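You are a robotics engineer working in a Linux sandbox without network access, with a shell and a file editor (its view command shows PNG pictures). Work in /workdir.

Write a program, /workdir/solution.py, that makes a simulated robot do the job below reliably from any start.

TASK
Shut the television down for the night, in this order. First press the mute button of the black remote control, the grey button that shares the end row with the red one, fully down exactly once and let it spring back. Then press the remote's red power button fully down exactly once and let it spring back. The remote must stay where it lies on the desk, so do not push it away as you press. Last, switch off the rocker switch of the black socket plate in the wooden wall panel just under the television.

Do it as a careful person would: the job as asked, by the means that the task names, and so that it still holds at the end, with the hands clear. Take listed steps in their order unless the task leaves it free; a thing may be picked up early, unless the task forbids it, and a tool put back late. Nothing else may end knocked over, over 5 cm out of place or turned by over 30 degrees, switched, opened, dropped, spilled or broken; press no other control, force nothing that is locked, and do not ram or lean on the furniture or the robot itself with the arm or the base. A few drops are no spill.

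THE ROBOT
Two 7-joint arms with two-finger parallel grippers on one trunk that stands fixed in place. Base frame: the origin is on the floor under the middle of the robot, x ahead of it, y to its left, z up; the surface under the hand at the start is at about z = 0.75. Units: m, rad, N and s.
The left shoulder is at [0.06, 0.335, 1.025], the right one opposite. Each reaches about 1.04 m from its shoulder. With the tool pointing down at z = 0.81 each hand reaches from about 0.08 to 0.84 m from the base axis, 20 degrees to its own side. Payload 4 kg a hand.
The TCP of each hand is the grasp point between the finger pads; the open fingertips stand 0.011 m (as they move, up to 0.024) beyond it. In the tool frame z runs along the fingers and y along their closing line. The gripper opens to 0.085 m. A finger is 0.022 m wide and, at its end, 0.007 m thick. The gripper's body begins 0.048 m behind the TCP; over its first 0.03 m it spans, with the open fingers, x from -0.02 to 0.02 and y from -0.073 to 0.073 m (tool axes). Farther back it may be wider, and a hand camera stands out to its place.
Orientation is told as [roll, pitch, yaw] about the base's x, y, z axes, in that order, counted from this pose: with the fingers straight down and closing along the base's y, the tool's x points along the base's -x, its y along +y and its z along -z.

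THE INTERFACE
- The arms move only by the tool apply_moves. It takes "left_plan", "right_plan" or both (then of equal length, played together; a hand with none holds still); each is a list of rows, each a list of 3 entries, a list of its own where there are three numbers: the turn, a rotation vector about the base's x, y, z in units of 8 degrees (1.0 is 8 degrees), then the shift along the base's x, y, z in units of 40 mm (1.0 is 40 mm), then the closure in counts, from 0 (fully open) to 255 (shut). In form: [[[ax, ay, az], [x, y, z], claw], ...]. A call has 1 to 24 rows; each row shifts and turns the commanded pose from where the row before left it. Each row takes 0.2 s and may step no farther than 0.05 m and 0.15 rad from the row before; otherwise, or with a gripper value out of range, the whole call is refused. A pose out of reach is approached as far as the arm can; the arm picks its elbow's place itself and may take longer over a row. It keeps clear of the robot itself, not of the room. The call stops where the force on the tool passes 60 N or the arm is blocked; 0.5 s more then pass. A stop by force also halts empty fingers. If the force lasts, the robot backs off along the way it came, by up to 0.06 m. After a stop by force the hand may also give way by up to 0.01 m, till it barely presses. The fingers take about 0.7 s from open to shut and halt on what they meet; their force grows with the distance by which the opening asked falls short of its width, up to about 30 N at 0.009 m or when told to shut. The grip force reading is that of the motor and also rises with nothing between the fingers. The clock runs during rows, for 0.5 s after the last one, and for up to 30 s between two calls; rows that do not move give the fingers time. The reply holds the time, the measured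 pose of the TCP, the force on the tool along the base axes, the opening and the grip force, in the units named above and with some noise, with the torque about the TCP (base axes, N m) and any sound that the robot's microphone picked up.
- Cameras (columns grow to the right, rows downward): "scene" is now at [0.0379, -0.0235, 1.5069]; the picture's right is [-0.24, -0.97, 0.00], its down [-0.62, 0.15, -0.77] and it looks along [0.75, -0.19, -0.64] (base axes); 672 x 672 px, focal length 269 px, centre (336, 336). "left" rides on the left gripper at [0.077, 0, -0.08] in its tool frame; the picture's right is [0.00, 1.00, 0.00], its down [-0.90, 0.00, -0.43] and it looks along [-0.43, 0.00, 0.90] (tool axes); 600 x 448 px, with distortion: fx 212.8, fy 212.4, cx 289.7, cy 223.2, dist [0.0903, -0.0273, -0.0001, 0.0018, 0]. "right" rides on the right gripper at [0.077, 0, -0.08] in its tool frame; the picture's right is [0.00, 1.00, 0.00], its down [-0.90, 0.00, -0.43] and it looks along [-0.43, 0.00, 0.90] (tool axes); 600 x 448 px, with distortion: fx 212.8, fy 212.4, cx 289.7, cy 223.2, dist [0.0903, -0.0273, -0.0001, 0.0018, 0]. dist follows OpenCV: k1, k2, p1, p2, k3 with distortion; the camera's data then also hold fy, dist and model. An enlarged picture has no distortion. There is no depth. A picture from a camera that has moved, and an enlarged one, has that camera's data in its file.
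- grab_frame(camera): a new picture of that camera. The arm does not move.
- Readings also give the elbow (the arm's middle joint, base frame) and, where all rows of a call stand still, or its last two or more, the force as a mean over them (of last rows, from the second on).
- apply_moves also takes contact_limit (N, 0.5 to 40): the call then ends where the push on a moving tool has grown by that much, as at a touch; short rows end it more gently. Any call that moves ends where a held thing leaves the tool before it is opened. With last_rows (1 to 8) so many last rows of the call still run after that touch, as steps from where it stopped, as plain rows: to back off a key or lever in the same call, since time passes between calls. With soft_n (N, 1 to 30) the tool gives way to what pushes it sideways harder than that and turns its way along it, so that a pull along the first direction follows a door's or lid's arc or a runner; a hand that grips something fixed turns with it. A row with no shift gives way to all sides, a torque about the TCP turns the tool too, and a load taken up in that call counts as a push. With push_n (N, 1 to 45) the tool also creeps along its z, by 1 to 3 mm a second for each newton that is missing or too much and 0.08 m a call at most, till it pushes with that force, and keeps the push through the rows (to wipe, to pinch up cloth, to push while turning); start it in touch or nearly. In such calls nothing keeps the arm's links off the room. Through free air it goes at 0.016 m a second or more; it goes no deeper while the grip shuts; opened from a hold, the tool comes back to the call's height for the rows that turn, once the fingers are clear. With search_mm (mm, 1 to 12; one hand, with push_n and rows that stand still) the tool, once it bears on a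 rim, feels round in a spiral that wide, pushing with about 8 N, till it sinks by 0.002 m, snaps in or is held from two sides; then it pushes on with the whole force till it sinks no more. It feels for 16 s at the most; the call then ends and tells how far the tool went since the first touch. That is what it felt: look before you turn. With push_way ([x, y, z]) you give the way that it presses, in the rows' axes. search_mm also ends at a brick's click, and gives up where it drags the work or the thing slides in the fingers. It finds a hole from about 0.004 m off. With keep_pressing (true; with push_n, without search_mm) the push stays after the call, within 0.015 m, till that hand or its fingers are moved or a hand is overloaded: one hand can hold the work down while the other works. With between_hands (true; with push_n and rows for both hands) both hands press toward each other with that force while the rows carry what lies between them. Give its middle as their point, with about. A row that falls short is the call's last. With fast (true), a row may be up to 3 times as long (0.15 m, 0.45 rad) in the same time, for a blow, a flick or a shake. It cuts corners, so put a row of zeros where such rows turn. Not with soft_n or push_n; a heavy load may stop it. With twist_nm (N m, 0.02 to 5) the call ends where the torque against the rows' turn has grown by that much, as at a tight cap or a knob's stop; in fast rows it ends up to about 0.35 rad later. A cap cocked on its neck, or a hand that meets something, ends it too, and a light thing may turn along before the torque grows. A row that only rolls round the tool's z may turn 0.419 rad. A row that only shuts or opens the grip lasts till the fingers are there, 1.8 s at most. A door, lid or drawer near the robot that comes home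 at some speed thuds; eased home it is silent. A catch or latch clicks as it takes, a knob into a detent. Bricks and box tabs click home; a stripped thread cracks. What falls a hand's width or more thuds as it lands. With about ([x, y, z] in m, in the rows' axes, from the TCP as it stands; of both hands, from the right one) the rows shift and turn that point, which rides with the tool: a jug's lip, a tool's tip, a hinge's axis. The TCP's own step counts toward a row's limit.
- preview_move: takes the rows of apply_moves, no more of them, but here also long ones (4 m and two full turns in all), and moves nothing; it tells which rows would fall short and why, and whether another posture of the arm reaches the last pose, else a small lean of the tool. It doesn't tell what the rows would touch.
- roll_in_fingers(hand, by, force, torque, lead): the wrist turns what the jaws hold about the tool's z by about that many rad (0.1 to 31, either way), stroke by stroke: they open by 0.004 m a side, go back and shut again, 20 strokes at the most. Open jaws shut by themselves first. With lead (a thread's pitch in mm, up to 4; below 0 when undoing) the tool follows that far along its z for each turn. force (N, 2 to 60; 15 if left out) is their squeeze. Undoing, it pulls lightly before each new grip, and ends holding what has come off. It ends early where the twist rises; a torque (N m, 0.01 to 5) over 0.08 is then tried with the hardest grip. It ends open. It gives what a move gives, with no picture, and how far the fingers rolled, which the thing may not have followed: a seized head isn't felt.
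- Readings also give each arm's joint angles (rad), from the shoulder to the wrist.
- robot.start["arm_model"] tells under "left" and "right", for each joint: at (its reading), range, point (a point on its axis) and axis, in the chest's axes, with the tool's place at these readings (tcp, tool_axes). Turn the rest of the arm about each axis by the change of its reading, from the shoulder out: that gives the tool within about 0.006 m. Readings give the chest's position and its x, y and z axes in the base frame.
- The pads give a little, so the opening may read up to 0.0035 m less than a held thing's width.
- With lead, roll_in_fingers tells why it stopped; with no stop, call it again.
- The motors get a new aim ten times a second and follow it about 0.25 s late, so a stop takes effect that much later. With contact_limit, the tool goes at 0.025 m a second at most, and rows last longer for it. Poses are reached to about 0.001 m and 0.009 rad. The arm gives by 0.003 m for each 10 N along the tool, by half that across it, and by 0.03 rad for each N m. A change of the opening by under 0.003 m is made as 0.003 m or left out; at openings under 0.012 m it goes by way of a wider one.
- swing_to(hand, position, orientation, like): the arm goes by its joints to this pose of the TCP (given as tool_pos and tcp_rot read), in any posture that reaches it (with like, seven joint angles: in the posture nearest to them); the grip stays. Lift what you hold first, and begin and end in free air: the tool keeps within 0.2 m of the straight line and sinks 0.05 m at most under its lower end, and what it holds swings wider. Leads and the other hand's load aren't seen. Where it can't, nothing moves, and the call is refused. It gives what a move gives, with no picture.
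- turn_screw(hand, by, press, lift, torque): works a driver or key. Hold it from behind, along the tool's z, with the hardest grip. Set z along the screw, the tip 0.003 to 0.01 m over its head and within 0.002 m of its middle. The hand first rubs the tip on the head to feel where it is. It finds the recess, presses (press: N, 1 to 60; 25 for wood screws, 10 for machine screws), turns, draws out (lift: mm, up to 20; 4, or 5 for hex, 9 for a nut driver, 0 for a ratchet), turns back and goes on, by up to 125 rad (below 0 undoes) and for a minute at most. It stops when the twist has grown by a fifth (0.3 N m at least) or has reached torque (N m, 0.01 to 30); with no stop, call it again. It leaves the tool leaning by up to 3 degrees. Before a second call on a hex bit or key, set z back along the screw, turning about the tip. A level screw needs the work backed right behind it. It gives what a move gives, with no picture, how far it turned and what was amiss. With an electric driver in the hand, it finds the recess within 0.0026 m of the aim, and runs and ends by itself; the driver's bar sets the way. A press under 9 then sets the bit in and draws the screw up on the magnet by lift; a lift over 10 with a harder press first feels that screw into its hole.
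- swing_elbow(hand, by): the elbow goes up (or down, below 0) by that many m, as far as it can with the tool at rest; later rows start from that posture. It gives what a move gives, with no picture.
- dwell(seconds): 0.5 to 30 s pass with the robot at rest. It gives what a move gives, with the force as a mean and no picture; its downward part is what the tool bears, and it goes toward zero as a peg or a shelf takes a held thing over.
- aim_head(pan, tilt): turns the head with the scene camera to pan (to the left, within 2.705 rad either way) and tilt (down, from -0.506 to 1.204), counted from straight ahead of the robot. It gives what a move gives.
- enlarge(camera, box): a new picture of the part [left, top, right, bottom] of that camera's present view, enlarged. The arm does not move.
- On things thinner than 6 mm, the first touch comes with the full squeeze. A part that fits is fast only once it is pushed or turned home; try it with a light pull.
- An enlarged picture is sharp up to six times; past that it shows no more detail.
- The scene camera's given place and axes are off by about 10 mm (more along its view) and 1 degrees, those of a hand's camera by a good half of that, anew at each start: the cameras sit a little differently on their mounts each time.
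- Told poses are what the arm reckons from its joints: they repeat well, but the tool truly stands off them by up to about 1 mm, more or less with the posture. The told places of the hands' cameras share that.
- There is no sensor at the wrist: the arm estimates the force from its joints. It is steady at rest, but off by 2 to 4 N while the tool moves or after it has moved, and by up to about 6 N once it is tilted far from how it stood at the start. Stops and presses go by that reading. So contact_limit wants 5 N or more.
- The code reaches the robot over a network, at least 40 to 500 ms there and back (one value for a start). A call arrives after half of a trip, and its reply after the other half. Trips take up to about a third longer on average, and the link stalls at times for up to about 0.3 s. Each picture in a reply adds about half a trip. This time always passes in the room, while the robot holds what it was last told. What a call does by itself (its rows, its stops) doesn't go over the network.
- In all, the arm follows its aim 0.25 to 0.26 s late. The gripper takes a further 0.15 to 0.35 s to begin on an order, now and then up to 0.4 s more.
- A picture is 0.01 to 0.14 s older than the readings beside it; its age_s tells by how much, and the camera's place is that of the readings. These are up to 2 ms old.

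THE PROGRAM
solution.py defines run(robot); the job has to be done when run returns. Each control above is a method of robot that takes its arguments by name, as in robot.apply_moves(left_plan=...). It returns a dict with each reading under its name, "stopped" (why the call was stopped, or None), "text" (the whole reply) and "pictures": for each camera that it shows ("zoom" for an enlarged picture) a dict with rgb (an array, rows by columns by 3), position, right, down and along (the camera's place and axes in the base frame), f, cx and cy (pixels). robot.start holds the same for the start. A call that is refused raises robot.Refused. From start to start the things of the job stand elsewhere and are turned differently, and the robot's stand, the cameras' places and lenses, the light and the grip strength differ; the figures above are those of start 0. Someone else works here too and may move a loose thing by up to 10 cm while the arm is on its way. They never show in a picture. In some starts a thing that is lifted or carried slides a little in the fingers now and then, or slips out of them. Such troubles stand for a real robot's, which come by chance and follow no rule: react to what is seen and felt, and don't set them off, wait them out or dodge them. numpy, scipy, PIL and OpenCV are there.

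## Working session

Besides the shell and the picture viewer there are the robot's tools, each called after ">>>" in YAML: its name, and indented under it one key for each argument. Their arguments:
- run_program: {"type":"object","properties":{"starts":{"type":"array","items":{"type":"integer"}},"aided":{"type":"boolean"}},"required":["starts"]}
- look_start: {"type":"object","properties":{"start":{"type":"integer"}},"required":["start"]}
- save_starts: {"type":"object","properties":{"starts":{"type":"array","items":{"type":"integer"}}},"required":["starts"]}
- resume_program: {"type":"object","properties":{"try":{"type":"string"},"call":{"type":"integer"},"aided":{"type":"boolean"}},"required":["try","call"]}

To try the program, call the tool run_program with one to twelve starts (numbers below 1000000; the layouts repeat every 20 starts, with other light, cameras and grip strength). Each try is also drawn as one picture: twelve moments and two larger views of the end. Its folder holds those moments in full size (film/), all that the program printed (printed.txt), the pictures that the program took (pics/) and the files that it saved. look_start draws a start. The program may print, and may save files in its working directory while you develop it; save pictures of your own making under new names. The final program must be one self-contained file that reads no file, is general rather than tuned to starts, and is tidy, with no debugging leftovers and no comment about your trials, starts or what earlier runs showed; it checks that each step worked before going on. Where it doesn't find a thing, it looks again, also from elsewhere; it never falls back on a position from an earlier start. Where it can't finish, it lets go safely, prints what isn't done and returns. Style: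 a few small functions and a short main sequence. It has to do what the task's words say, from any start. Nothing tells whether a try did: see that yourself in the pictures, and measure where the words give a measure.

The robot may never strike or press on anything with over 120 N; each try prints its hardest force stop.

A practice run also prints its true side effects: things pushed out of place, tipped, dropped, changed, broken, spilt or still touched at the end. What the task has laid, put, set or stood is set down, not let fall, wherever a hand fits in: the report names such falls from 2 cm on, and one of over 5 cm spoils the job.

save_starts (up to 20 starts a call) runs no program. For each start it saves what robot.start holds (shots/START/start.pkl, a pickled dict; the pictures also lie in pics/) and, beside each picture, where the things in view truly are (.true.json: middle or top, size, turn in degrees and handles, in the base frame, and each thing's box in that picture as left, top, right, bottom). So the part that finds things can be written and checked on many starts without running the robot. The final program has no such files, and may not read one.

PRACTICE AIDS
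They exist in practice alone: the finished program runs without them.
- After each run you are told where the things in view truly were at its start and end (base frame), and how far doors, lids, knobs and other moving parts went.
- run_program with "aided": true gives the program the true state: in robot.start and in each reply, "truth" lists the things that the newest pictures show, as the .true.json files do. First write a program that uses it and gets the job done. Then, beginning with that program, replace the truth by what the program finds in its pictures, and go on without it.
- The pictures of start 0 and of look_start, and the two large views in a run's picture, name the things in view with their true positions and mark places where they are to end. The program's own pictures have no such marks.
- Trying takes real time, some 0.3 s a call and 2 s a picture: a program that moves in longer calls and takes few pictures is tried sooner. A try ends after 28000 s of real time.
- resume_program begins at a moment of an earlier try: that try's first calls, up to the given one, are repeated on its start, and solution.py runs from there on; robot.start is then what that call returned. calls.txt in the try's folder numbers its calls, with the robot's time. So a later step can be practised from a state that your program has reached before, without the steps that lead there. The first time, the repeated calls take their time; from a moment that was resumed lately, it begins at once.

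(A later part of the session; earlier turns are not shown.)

>>> run_program:
  starts: [44,45,46,29,30,34]

```text
start 44: the program ran to its end; ended at 102 s after 73 calls; force stops 0; side effects: none; picture: runs/015_start44/film.png
truly, at the start (base frame, m): remote mute button middle [0.48, 0.031, 0.769], slid to -0.0 (shut 0.0, open 0.002); remote power button middle [0.465, 0.051, 0.769], slid to -0.0 (shut 0.0, open 0.002); spare socket switch middle [0.941, -0.203, 0.814], turned to 14.0 degrees (shut 0.0, open 14.0); television remote middle [0.423, 0.001, 0.759], turned -51.0 degrees; mug middle [0.6, -0.335, 0.792], turned -140.0 degrees; teaspoon middle [0.5, -0.395, 0.757], turned 94.0 degrees; teaspoon middle [0.455, -0.4, 0.757], turned 98.0 degrees; spray bottle middle [0.615, 0.264, 0.853], turned -165.0 degrees; mug middle [0.56, -0.195, 0.792], turned -125.0 degrees; remote number one button middle [0.451, 0.04, 0.769], slid to -0.0 (shut 0.0, open 0.002); remote number two button middle [0.459, 0.031, 0.769], slid to -0.0 (shut 0.0, open 0.002); remote number three button middle [0.467, 0.021, 0.769], slid to -0.0 (shut 0.0, open 0.002); tea caddy lid middle [0.587, -0.565, 0.791], turned to -0.0 degrees (shut 0.0, open 100.0); remote number four button middle [0.441, 0.032, 0.769], slid to -0.0 (shut 0.0, open 0.002); coaster middle [0.33, -0.37, 0.753], turned -78.0 degrees; remote number five button middle [0.448, 0.022, 0.769], slid to -0.0 (shut 0.0, open 0.002)
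truly, at the end (base frame, m): remote mute button middle [0.479, 0.032, 0.769], slid to -0.0 (shut 0.0, open 0.002); spare socket switch middle [0.941, -0.203, 0.814], turned to -0.0 degrees (shut 0.0, open 14.0); television remote middle [0.422, 0.002, 0.759], turned -51.0 degrees; used tea bag middle [0.445, -0.575, 0.759]; coaster middle [0.33, -0.37, 0.753], turned -78.0 degrees; tea bag dish middle [0.445, -0.575, 0.758], turned -90.0 degrees; teaspoon middle [0.455, -0.4, 0.757], turned 98.0 degrees; teaspoon middle [0.5, -0.395, 0.757], turned 94.0 degrees; tea caddy lid middle [0.587, -0.565, 0.791], turned to -0.0 degrees (shut 0.0, open 100.0); tea caddy middle [0.59, -0.565, 0.768], turned -90.0 degrees
truly, parts that move: remote mute button slides from 0 (shut) to 2 (open) mm: -0 at the start, -0 to 2 on the way, -0 at the end; remote power button slides from 0 (shut) to 2 (open) mm: -0 at the start, -0 to 2 on the way, -0 at the end; spare socket switch turns from 0 (shut) to 14 (open) degrees: 14 at the start, -0 to 14 on the way, -0 at the end; remote number one button slides from 0 (shut) to 2 (open) mm: -0 at the start, -0 to -0 on the way, -0 at the end; remote number two button slides from 0 (shut) to 2 (open) mm: -0 at the start, -0 to -0 on the way, -0 at the end; remote number three button slides from 0 (shut) to 2 (open) mm: -0 at the start, -0 to -0 on the way, -0 at the end; tea caddy lid turns from 0 (shut) to 100 (open) degrees: -0 at the start, -0 to -0 on the way, -0 at the end; remote number four button slides from 0 (shut) to 2 (open) mm: -0 at the start, -0 to -0 on the way, -0 at the end
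   guess [0.491 0.052 0.771 5.393] left [147.  22.   0.]
   view 5 [16, 16, 16, 16, 16] [ 472.5   41.7  773.1 5382.5] 0.24
   confirm 10 10 0.9
   confirm 0 0 0
   push 13.0 5 1 [479.8  32.3 769.2]
   push 15.0 7 1 [479.9  32.2 769.2]
mute button pressed
   confirm 16 16 1.5
   confirm 8 8 1.5
   push 13.0 7 1 [464.7  51.6 769.2]
power button pressed
   plate [ 0.932 -0.194  0.853  0.   ] right [  0. -50.   0.]
   view 5 [1, 1, 1, 1, 1] [ 935.4 -203.5  829.1   -0. ] 0.09
   push 13.0 6 1 [ 939.7 -203.6  827. ]
   push 15.0 11 1 [ 939.8 -203.5  827.1]
   after [1.78 0.3 ]
socket switched off

start 45: the program ran to its end; ended at 87 s after 70 calls; force stops 0; side effects: none; picture: runs/015_start45/film.png
truly, at the start (base frame, m): remote mute button middle [0.396, 0.182, 0.769], slid to -0.0 (shut 0.0, open 0.002); remote power button middle [0.389, 0.206, 0.769], slid to -0.0 (shut 0.0, open 0.002); spare socket switch middle [0.941, -0.103, 0.814], turned to 14.0 degrees (shut 0.0, open 14.0); television remote middle [0.331, 0.177, 0.759], turned -75.0 degrees; spray bottle middle [0.615, 0.364, 0.853], turned -165.0 degrees; remote number one button middle [0.373, 0.201, 0.769], slid to -0.0 (shut 0.0, open 0.002); remote number two button middle [0.376, 0.189, 0.769], slid to -0.0 (shut 0.0, open 0.002); mug middle [0.56, -0.095, 0.792], turned -125.0 degrees; remote number three button middle [0.38, 0.177, 0.769], slid to -0.0 (shut 0.0, open 0.002); remote number four button middle [0.359, 0.197, 0.769], slid to -0.0 (shut 0.0, open 0.002); remote number five button middle [0.363, 0.185, 0.769], slid to -0.0 (shut 0.0, open 0.002); red cloth middle [0.632, 0.469, 0.761], its own corners [[0.575, 0.414, 0.756], [0.559, 0.426, 0.757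], [0.694, 0.429, 0.759], [0.708, 0.436, 0.756]], 43% lying open; remote number six button middle [0.366, 0.173, 0.769], slid to -0.0 (shut 0.0, open 0.002); tray middle [0.66, 0.433, 0.759], turned -93.0 degrees; remote number seven button middle [0.346, 0.194, 0.769], slid to -0.0 (shut 0.0, open 0.002); remote number eight button middle [0.349, 0.182, 0.769], slid to -0.0 (shut 0.0, open 0.002)
truly, at the end (base frame, m): remote mute button middle [0.395, 0.182, 0.769], slid to -0.0 (shut 0.0, open 0.002); spare socket switch middle [0.941, -0.103, 0.814], turned to -0.0 degrees (shut 0.0, open 14.0); television remote middle [0.331, 0.177, 0.759], turned -74.0 degrees; used tea bag middle [0.445, -0.475, 0.759]; tea bag dish middle [0.445, -0.475, 0.758], turned -90.0 degrees; tea caddy lid middle [0.587, -0.465, 0.791], turned to -0.0 degrees (shut 0.0, open 100.0); coaster middle [0.33, -0.27, 0.753], turned -78.0 degrees; teaspoon middle [0.455, -0.3, 0.757], turned 98.0 degrees; tea caddy middle [0.59, -0.465, 0.768], turned -90.0 degrees; spray bottle middle [0.615, 0.364, 0.853], turned -165.0 degrees; remote number one button middle [0.372, 0.201, 0.769], slid to -0.0 (shut 0.0, open 0.002); remote number four button middle [0.359, 0.197, 0.769], slid to -0.0 (shut 0.0, open 0.002); remote number seven button middle [0.345, 0.194, 0.769], slid to -0.0 (shut 0.0, open 0.002); teaspoon middle [0.5, -0.295, 0.757], turned 94.0 degrees
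truly, parts that move: remote mute button slides from 0 (shut) to 2 (open) mm: -0 at the start, -0 to 2 on the way, -0 at the end; remote power button slides from 0 (shut) to 2 (open) mm: -0 at the start, -0 to 2 on the way, -0 at the end; spare socket switch turns from 0 (shut) to 14 (open) degrees: 14 at the start, -0 to 14 on the way, -0 at the end; remote number one button slides from 0 (shut) to 2 (open) mm: -0 at the start, -0 to -0 on the way, -0 at the end; remote number two button slides from 0 (shut) to 2 (open) mm: -0 at the start, -0 to -0 on the way, -0 at the end; remote number three button slides from 0 (shut) to 2 (open) mm: -0 at the start, -0 to -0 on the way, -0 at the end; remote number four button slides from 0 (shut) to 2 (open) mm: -0 at the start, -0 to -0 on the way, -0 at the end; remote number five button slides from 0 (shut) to 2 (open) mm: -0 at the start, -0 to -0 on the way, -0 at the end
   guess [0.37  0.201 0.771 4.992] left [67. 22.  0.]
   view 5 [16, 16, 16, 16, 16] [ 392.1  194.7  772.1 4972.6] 0.23
   confirm 15 15 1.1
   confirm 10 10 1.2
   push 13.0 12 1 [396.  183.8 768.7]
mute button pressed
   confirm 16 16 0.6
   confirm 11 11 0.8
   push 13.0 11 1 [389.2 207.6 768.6]
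power button pressed
   plate [ 0.9   -0.094  0.829  0.   ] right [  0. -50.   0.]
   view 5 [1, 1, 1, 1, 1] [ 934.5 -102.2  828.5    0. ] 0.13
   push 13.0 4 1 [ 939.5 -103.4  826.4]
   push 15.0 10 1 [ 939.5 -103.3  826.4]
   after [1.82 0.18]
socket switched off

start 46: the program ran to its end; ended at 124 s after 73 calls; force stops 0; side effects: none; picture: runs/015_start46/film.png
truly, at the start (base frame, m): spare socket switch middle [0.941, -0.103, 0.814], turned to 14.0 degrees (shut 0.0, open 14.0); television remote middle [0.325, 0.112, 0.759], turned 49.0 degrees; spray trigger middle [0.637, 0.37, 0.917], turned to -0.0 degrees (shut 0.0, open 20.0); spray bottle middle [0.615, 0.364, 0.853], turned -165.0 degrees; mug middle [0.56, -0.095, 0.792], turned -125.0 degrees; mug middle [0.6, -0.235, 0.792], turned -140.0 degrees; teaspoon middle [0.5, -0.295, 0.757], turned 94.0 degrees; teaspoon middle [0.455, -0.3, 0.757], turned 98.0 degrees; remote channel down button middle [0.359, 0.099, 0.769], slid to -0.0 (shut 0.0, open 0.002); tray middle [0.66, 0.433, 0.759], turned -93.0 degrees; remote channel up button middle [0.346, 0.11, 0.769], slid to -0.0 (shut 0.0, open 0.002); red cloth middle [0.632, 0.469, 0.761], its own corners [[0.575, 0.414, 0.756], [0.559, 0.426, 0.757], [0.694, 0.429, 0.759], [0.708, 0.436, 0.756]], 43% lying open; sugar pot middle [0.725, -0.195, 0.771], turned -90.0 degrees; remote volume down button middle [0.342, 0.08, 0.769], slid to -0.0 (shut 0.0, open 0.002); remote volume up button middle [0.329, 0.091, 0.769], slid to -0.0 (shut 0.0, open 0.002); coaster middle [0.33, -0.27, 0.753], turned -78.0 degrees
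truly, at the end (base frame, m): remote mute button middle [0.285, 0.161, 0.769], slid to -0.0 (shut 0.0, open 0.002); remote power button middle [0.269, 0.142, 0.769], slid to -0.0 (shut 0.0, open 0.002); spare socket switch middle [0.941, -0.103, 0.814], turned to -0.0 degrees (shut 0.0, open 14.0); television remote middle [0.325, 0.111, 0.759], turned 50.0 degrees; used tea bag middle [0.445, -0.475, 0.759]; tea bag dish middle [0.445, -0.475, 0.758], turned -90.0 degrees; spray trigger middle [0.637, 0.37, 0.917], turned to -0.0 degrees (shut 0.0, open 20.0); tea caddy lid middle [0.587, -0.465, 0.791], turned to -0.0 degrees (shut 0.0, open 100.0); coaster middle [0.33, -0.27, 0.753], turned -78.0 degrees; teaspoon middle [0.455, -0.3, 0.757], turned 98.0 degrees; tea caddy middle [0.59, -0.465, 0.768], turned -90.0 degrees; spray bottle middle [0.615, 0.364, 0.853], turned -165.0 degrees; teaspoon middle [0.5, -0.295, 0.757], turned 94.0 degrees
truly, parts that move: spare socket switch turns from 0 (shut) to 14 (open) degrees: 14 at the start, -0 to 14 on the way, -0 at the end; spray trigger turns from 0 (shut) to 20 (open) degrees: -0 at the start, -0 to -0 on the way, -0 at the end; remote channel down button slides from 0 (shut) to 2 (open) mm: -0 at the start, -0 to -0 on the way, -0 at the end; remote channel up button slides from 0 (shut) to 2 (open) mm: -0 at the start, -0 to -0 on the way, -0 at the end; remote volume down button slides from 0 (shut) to 2 (open) mm: -0 at the start, -0 to -0 on the way, -0 at the end; remote volume up button slides from 0 (shut) to 2 (open) mm: -0 at the start, -0 to -0 on the way, -0 at the end; tea caddy lid turns from 0 (shut) to 100 (open) degrees: -0 at the start, -0 to -0 on the way, -0 at the end; remote mute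 button slides from 0 (shut) to 2 (open) mm: -0 at the start, -0 to 2 on the way, -0 at the end
   guess [0.289 0.176 0.771 0.873] right [-114.   22.    0.]
   view 5 [16, 16, 16, 16, 16] [277.1 152.5 772.4 843.9] 0.23
   confirm 11 11 1.4
   confirm 0 0 0
   push 13.0 6 1 [284.9 162.6 768.8]
mute button pressed
   confirm 16 16 1.5
   confirm 7 7 1.1
   push 13.0 5 1 [268.3 142.8 768.8]
power button pressed
   plate [ 0.933 -0.083  0.856  0.   ] right [  0. -50.   0.]
   view 5 [1, 1, 1, 1, 1] [ 935.1 -103.3  828.8    0. ] 0.25
   push 13.0 6 1 [ 939.5 -103.1  826.6]
   push 15.0 12 1 [ 939.6 -103.1  826.5]
   after [1.81 0.15]
socket switched off

start 29: the program ran to its end; ended at 92 s after 72 calls; force stops 0; side effects: none; picture: runs/015_start29/film.png
truly, at the start (base frame, m): remote mute button middle [0.637, 0.0, 0.769], slid to -0.0 (shut 0.0, open 0.002); remote power button middle [0.648, 0.022, 0.769], slid to -0.0 (shut 0.0, open 0.002); spare socket switch middle [0.991, -0.153, 0.814], turned to 14.0 degrees (shut 0.0, open 14.0); television remote middle [0.585, 0.039, 0.759], turned -116.0 degrees; spray bottle middle [0.665, 0.314, 0.853], turned -165.0 degrees; remote volume down button middle [0.561, 0.065, 0.769], slid to -0.0 (shut 0.0, open 0.002); remote volume up button middle [0.576, 0.057, 0.769], slid to -0.0 (shut 0.0, open 0.002); remote channel down button middle [0.55, 0.042, 0.769], slid to -0.0 (shut 0.0, open 0.002); remote channel up button middle [0.565, 0.035, 0.769], slid to -0.0 (shut 0.0, open 0.002); remote number zero button middle [0.589, 0.037, 0.769], slid to -0.0 (shut 0.0, open 0.002); remote number seven button middle [0.607, 0.042, 0.769], slid to -0.0 (shut 0.0, open 0.002); remote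 number eight button middle [0.602, 0.031, 0.769], slid to -0.0 (shut 0.0, open 0.002); teaspoon middle [0.505, -0.35, 0.757], turned 98.0 degrees; remote number four button middle [0.62, 0.036, 0.769], slid to -0.0 (shut 0.0, open 0.002); teaspoon middle [0.55, -0.345, 0.757], turned 94.0 degrees; remote number nine button middle [0.596, 0.019, 0.769], slid to -0.0 (shut 0.0, open 0.002)
truly, at the end (base frame, m): remote mute button middle [0.636, 0.0, 0.769], slid to -0.0 (shut 0.0, open 0.002); spare socket switch middle [0.991, -0.153, 0.814], turned to -0.0 degrees (shut 0.0, open 14.0); television remote middle [0.584, 0.039, 0.759], turned -116.0 degrees; used tea bag middle [0.495, -0.525, 0.759]; tea bag dish middle [0.495, -0.525, 0.758], turned -90.0 degrees; coaster middle [0.38, -0.32, 0.753], turned -78.0 degrees; teaspoon middle [0.505, -0.35, 0.757], turned 98.0 degrees; tea caddy lid middle [0.637, -0.515, 0.791], turned to -0.0 degrees (shut 0.0, open 100.0); teaspoon middle [0.55, -0.345, 0.757], turned 94.0 degrees
truly, parts that move: remote mute button slides from 0 (shut) to 2 (open) mm: -0 at the start, -0 to 2 on the way, -0 at the end; remote power button slides from 0 (shut) to 2 (open) mm: -0 at the start, -0 to 2 on the way, -0 at the end; spare socket switch turns from 0 (shut) to 14 (open) degrees: 14 at the start, -0 to 14 on the way, -0 at the end; remote volume down button slides from 0 (shut) to 2 (open) mm: -0 at the start, -0 to -0 on the way, -0 at the end; remote volume up button slides from 0 (shut) to 2 (open) mm: -0 at the start, -0 to -0 on the way, -0 at the end; remote channel down button slides from 0 (shut) to 2 (open) mm: -0 at the start, -0 to -0 on the way, -0 at the end; remote channel up button slides from 0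 (shut) to 2 (open) mm: -0 at the start, -0 to -0 on the way, -0 at the end; remote number zero button slides from 0 (shut) to 2 (open) mm: -0 at the start, -0 to -0 on the way, -0 at the end
   guess [6.450e-01 2.000e-03 7.710e-01 4.259e+00] left [150.  22.   0.]
   view 5 [16, 16, 16, 14, 5] [ 642.2   11.5  770.8 4257.2] 0.27
   confirm 2 2 1.3
   confirm 1 1 1.3
   push 13.0 8 1 [6.371e+02 7.000e-01 7.684e+02]
mute button pressed
   confirm 2 2 1.0
   confirm 1 1 0.9
   push 13.0 6 1 [647.5  22.  768.6]
power button pressed
   plate [ 0.954 -0.17   0.858  0.   ] right [  0. -50.   0.]
   view 5 [1, 1, 1, 1, 1] [ 985.9 -152.8  828.6    0. ] 0.06
   push 13.0 7 1 [ 989.3 -153.5  825.6]
   push 15.0 13 1 [ 989.4 -153.5  825.6]
   after [1.85 0.21]
socket switched off

start 30: the program ran to its end; ended at 88 s after 69 calls; force stops 0; side effects: none; picture: runs/015_start30/film.png
truly, at the start (base frame, m): remote mute button middle [0.323, -0.094, 0.769], slid to -0.0 (shut 0.0, open 0.002); remote power button middle [0.346, -0.105, 0.769], slid to -0.0 (shut 0.0, open 0.002); spare socket switch middle [0.941, -0.103, 0.814], turned to 14.0 degrees (shut 0.0, open 14.0); television remote middle [0.36, -0.041, 0.759], turned 156.0 degrees; spray trigger middle [0.637, 0.37, 0.917], turned to -0.0 degrees (shut 0.0, open 20.0); spray bottle middle [0.615, 0.364, 0.853], turned -165.0 degrees; teaspoon middle [0.455, -0.3, 0.757], turned 98.0 degrees; teaspoon middle [0.5, -0.295, 0.757], turned 94.0 degrees; remote volume down button middle [0.385, -0.016, 0.769], slid to -0.0 (shut 0.0, open 0.002); remote channel down button middle [0.362, -0.006, 0.769], slid to -0.0 (shut 0.0, open 0.002); mug middle [0.6, -0.235, 0.792], turned -140.0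 degrees; mug middle [0.56, -0.095, 0.792], turned -125.0 degrees; coaster middle [0.33, -0.27, 0.753], turned -78.0 degrees; remote volume up button middle [0.378, -0.031, 0.769], slid to -0.0 (shut 0.0, open 0.002); remote channel up button middle [0.355, -0.021, 0.769], slid to -0.0 (shut 0.0, open 0.002); tea caddy lid middle [0.587, -0.465, 0.791], turned to -0.0 degrees (shut 0.0, open 100.0)
truly, at the end (base frame, m): remote mute button middle [0.322, -0.095, 0.769], slid to -0.0 (shut 0.0, open 0.002); remote power button middle [0.345, -0.106, 0.769], slid to -0.0 (shut 0.0, open 0.002); spare socket switch middle [0.941, -0.103, 0.814], turned to -0.0 degrees (shut 0.0, open 14.0); television remote middle [0.359, -0.042, 0.759], turned 156.0 degrees; used tea bag middle [0.445, -0.475, 0.759]; tea bag dish middle [0.445, -0.475, 0.758], turned -90.0 degrees; spray trigger middle [0.637, 0.37, 0.917], turned to -0.0 degrees (shut 0.0, open 20.0); tea caddy lid middle [0.587, -0.465, 0.791], turned to -0.0 degrees (shut 0.0, open 100.0); coaster middle [0.33, -0.27, 0.753], turned -78.0 degrees; teaspoon middle [0.455, -0.3, 0.757], turned 98.0 degrees; tea caddy middle [0.59, -0.465, 0.768], turned -90.0 degrees; spray bottle middle [0.615, 0.364, 0.853], turned -165.0 degrees; teaspoon middle [0.5, -0.295, 0.757], turned 94.0 degrees
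truly, parts that move: remote mute button slides from 0 (shut) to 2 (open) mm: -0 at the start, -0 to 2 on the way, -0 at the end; remote power button slides from 0 (shut) to 2 (open) mm: -0 at the start, -0 to 2 on the way, -0 at the end; spare socket switch turns from 0 (shut) to 14 (open) degrees: 14 at the start, -0 to 14 on the way, -0 at the end; spray trigger turns from 0 (shut) to 20 (open) degrees: -0 at the start, -0 to -0 on the way, -0 at the end; remote volume down button slides from 0 (shut) to 2 (open) mm: -0 at the start, -0 to -0 on the way, -0 at the end; remote channel down button slides from 0 (shut) to 2 (open) mm: -0 at the start, -0 to -0 on the way, -0 at the end; remote volume up button slides from 0 (shut) to 2 (open) mm: -0 at the start, -0 to -0 on the way, -0 at the end; remote channel up button slides from 0 (shut) to 2 (open) mm: -0 at the start, -0 to -0 on the way, -0 at the end
   guess [ 0.33  -0.099  0.771  2.723] right [-49.  22.   0.]
   view 5 [16, 16, 16, 16, 16] [ 334.5  -98.   772.1 2728.1] 0.27
   confirm 14 14 0.5
   confirm 10 10 1.0
   push 13.0 11 1 [323.8 -93.4 768.8]
mute button pressed
   confirm 16 16 0.6
   confirm 11 11 1.0
   push 13.0 10 1 [ 347.2 -103.1  768.8]
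power button pressed
   plate [ 0.9   -0.103  0.847  0.   ] right [  0. -50.   0.]
   view 5 [1, 1, 1, 1, 1] [ 935.9 -102.2  828.5   -0. ] 0.25
   push 13.0 6 1 [ 939.6 -102.9  826.6]
   push 15.0 11 1 [ 939.6 -102.9  826.5]
   after [1.86 0.27]
socket switched off

start 34: the program ran to its end; ended at 103 s after 74 calls; force stops 0; side effects: none; picture: runs/015_start34/film.png
truly, at the start (base frame, m): remote mute button middle [0.667, 0.047, 0.769], slid to -0.0 (shut 0.0, open 0.002); remote power button middle [0.692, 0.053, 0.769], slid to -0.0 (shut 0.0, open 0.002); spare socket switch middle [0.991, -0.153, 0.814], turned to 14.0 degrees (shut 0.0, open 14.0); television remote middle [0.665, 0.111, 0.759], turned -166.0 degrees; remote channel down button middle [0.645, 0.141, 0.769], slid to -0.0 (shut 0.0, open 0.002); remote channel up button middle [0.649, 0.125, 0.769], slid to -0.0 (shut 0.0, open 0.002); spray bottle middle [0.665, 0.314, 0.853], turned -165.0 degrees; remote volume down button middle [0.669, 0.147, 0.769], slid to -0.0 (shut 0.0, open 0.002); remote volume up button middle [0.673, 0.13, 0.769], slid to -0.0 (shut 0.0, open 0.002); remote number zero button middle [0.666, 0.107, 0.769], slid to -0.0 (shut 0.0, open 0.002); remote number nine button middle [0.657, 0.091, 0.769], slid to -0.0 (shut 0.0, open 0.002); remote number eight button middle [0.669, 0.093, 0.769], slid to -0.0 (shut 0.0, open 0.002); remote number six button middle [0.66, 0.077, 0.769], slid to -0.0 (shut 0.0, open 0.002); remote number seven button middle [0.681, 0.096, 0.769], slid to -0.0 (shut 0.0, open 0.002); remote number five button middle [0.672, 0.08, 0.769], slid to -0.0 (shut 0.0, open 0.002); remote number three button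 middle [0.663, 0.063, 0.769], slid to -0.0 (shut 0.0, open 0.002)
truly, at the end (base frame, m): remote mute button middle [0.666, 0.047, 0.769], slid to -0.0 (shut 0.0, open 0.002); spare socket switch middle [0.991, -0.153, 0.814], turned to -0.0 degrees (shut 0.0, open 14.0); television remote middle [0.664, 0.112, 0.759], turned -167.0 degrees; used tea bag middle [0.495, -0.525, 0.759]; tea bag dish middle [0.495, -0.525, 0.758], turned -90.0 degrees; coaster middle [0.38, -0.32, 0.753], turned -78.0 degrees; teaspoon middle [0.505, -0.35, 0.757], turned 98.0 degrees; tea caddy lid middle [0.637, -0.515, 0.791], turned to -0.0 degrees (shut 0.0, open 100.0)
truly, parts that move: remote mute button slides from 0 (shut) to 2 (open) mm: -0 at the start, -0 to 2 on the way, -0 at the end; remote power button slides from 0 (shut) to 2 (open) mm: -0 at the start, -0 to 2 on the way, -0 at the end; spare socket switch turns from 0 (shut) to 14 (open) degrees: 14 at the start, -0 to 14 on the way, -0 at the end; remote channel down button slides from 0 (shut) to 2 (open) mm: -0 at the start, -0 to -0 on the way, -0 at the end; remote channel up button slides from 0 (shut) to 2 (open) mm: -0 at the start, -0 to -0 on the way, -0 at the end; remote volume down button slides from 0 (shut) to 2 (open) mm: -0 at the start, -0 to -0 on the way, -0 at the end; remote volume up button slides from 0 (shut) to 2 (open) mm: -0 at the start, -0 to -0 on the way, -0 at the end; remote number zero button slides from 0 (shut) to 2 (open) mm: -0 at the start, -0 to -0 on the way, -0 at the end
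   guess [0.681 0.044 0.771 3.351] left [155.  22.   0.]
   view 5 [16, 16, 16, 16, 14] [ 679.    51.   772.7 3372.8] 0.29
   confirm 12 12 1.0
   confirm 2 2 0.4
   push 13.0 4 1 [666.7  47.3 768.7]
   push 15.0 6 1 [666.7  47.4 768.6]
mute button pressed
   confirm 4 4 0.7
   confirm 0 0 0
   push 13.0 2 1 [691.   54.9 768.5]
   push 15.0 3 1 [691.   54.8 768.4]
   push 17.0 6 1 [691.2  54.8 768.3]
power button pressed
   plate [ 0.967 -0.167  0.841  0.   ] right [  0. -50.   0.]
   view 5 [1, 1, 1, 1, 1] [ 985.  -153.6  829.     0. ] 0.17
   push 13.0 4 1 [ 989.6 -154.5  827.1]
   push 15.0 11 1 [ 989.7 -154.6  827.1]
   after [1.79 0.14]
socket switched off
```

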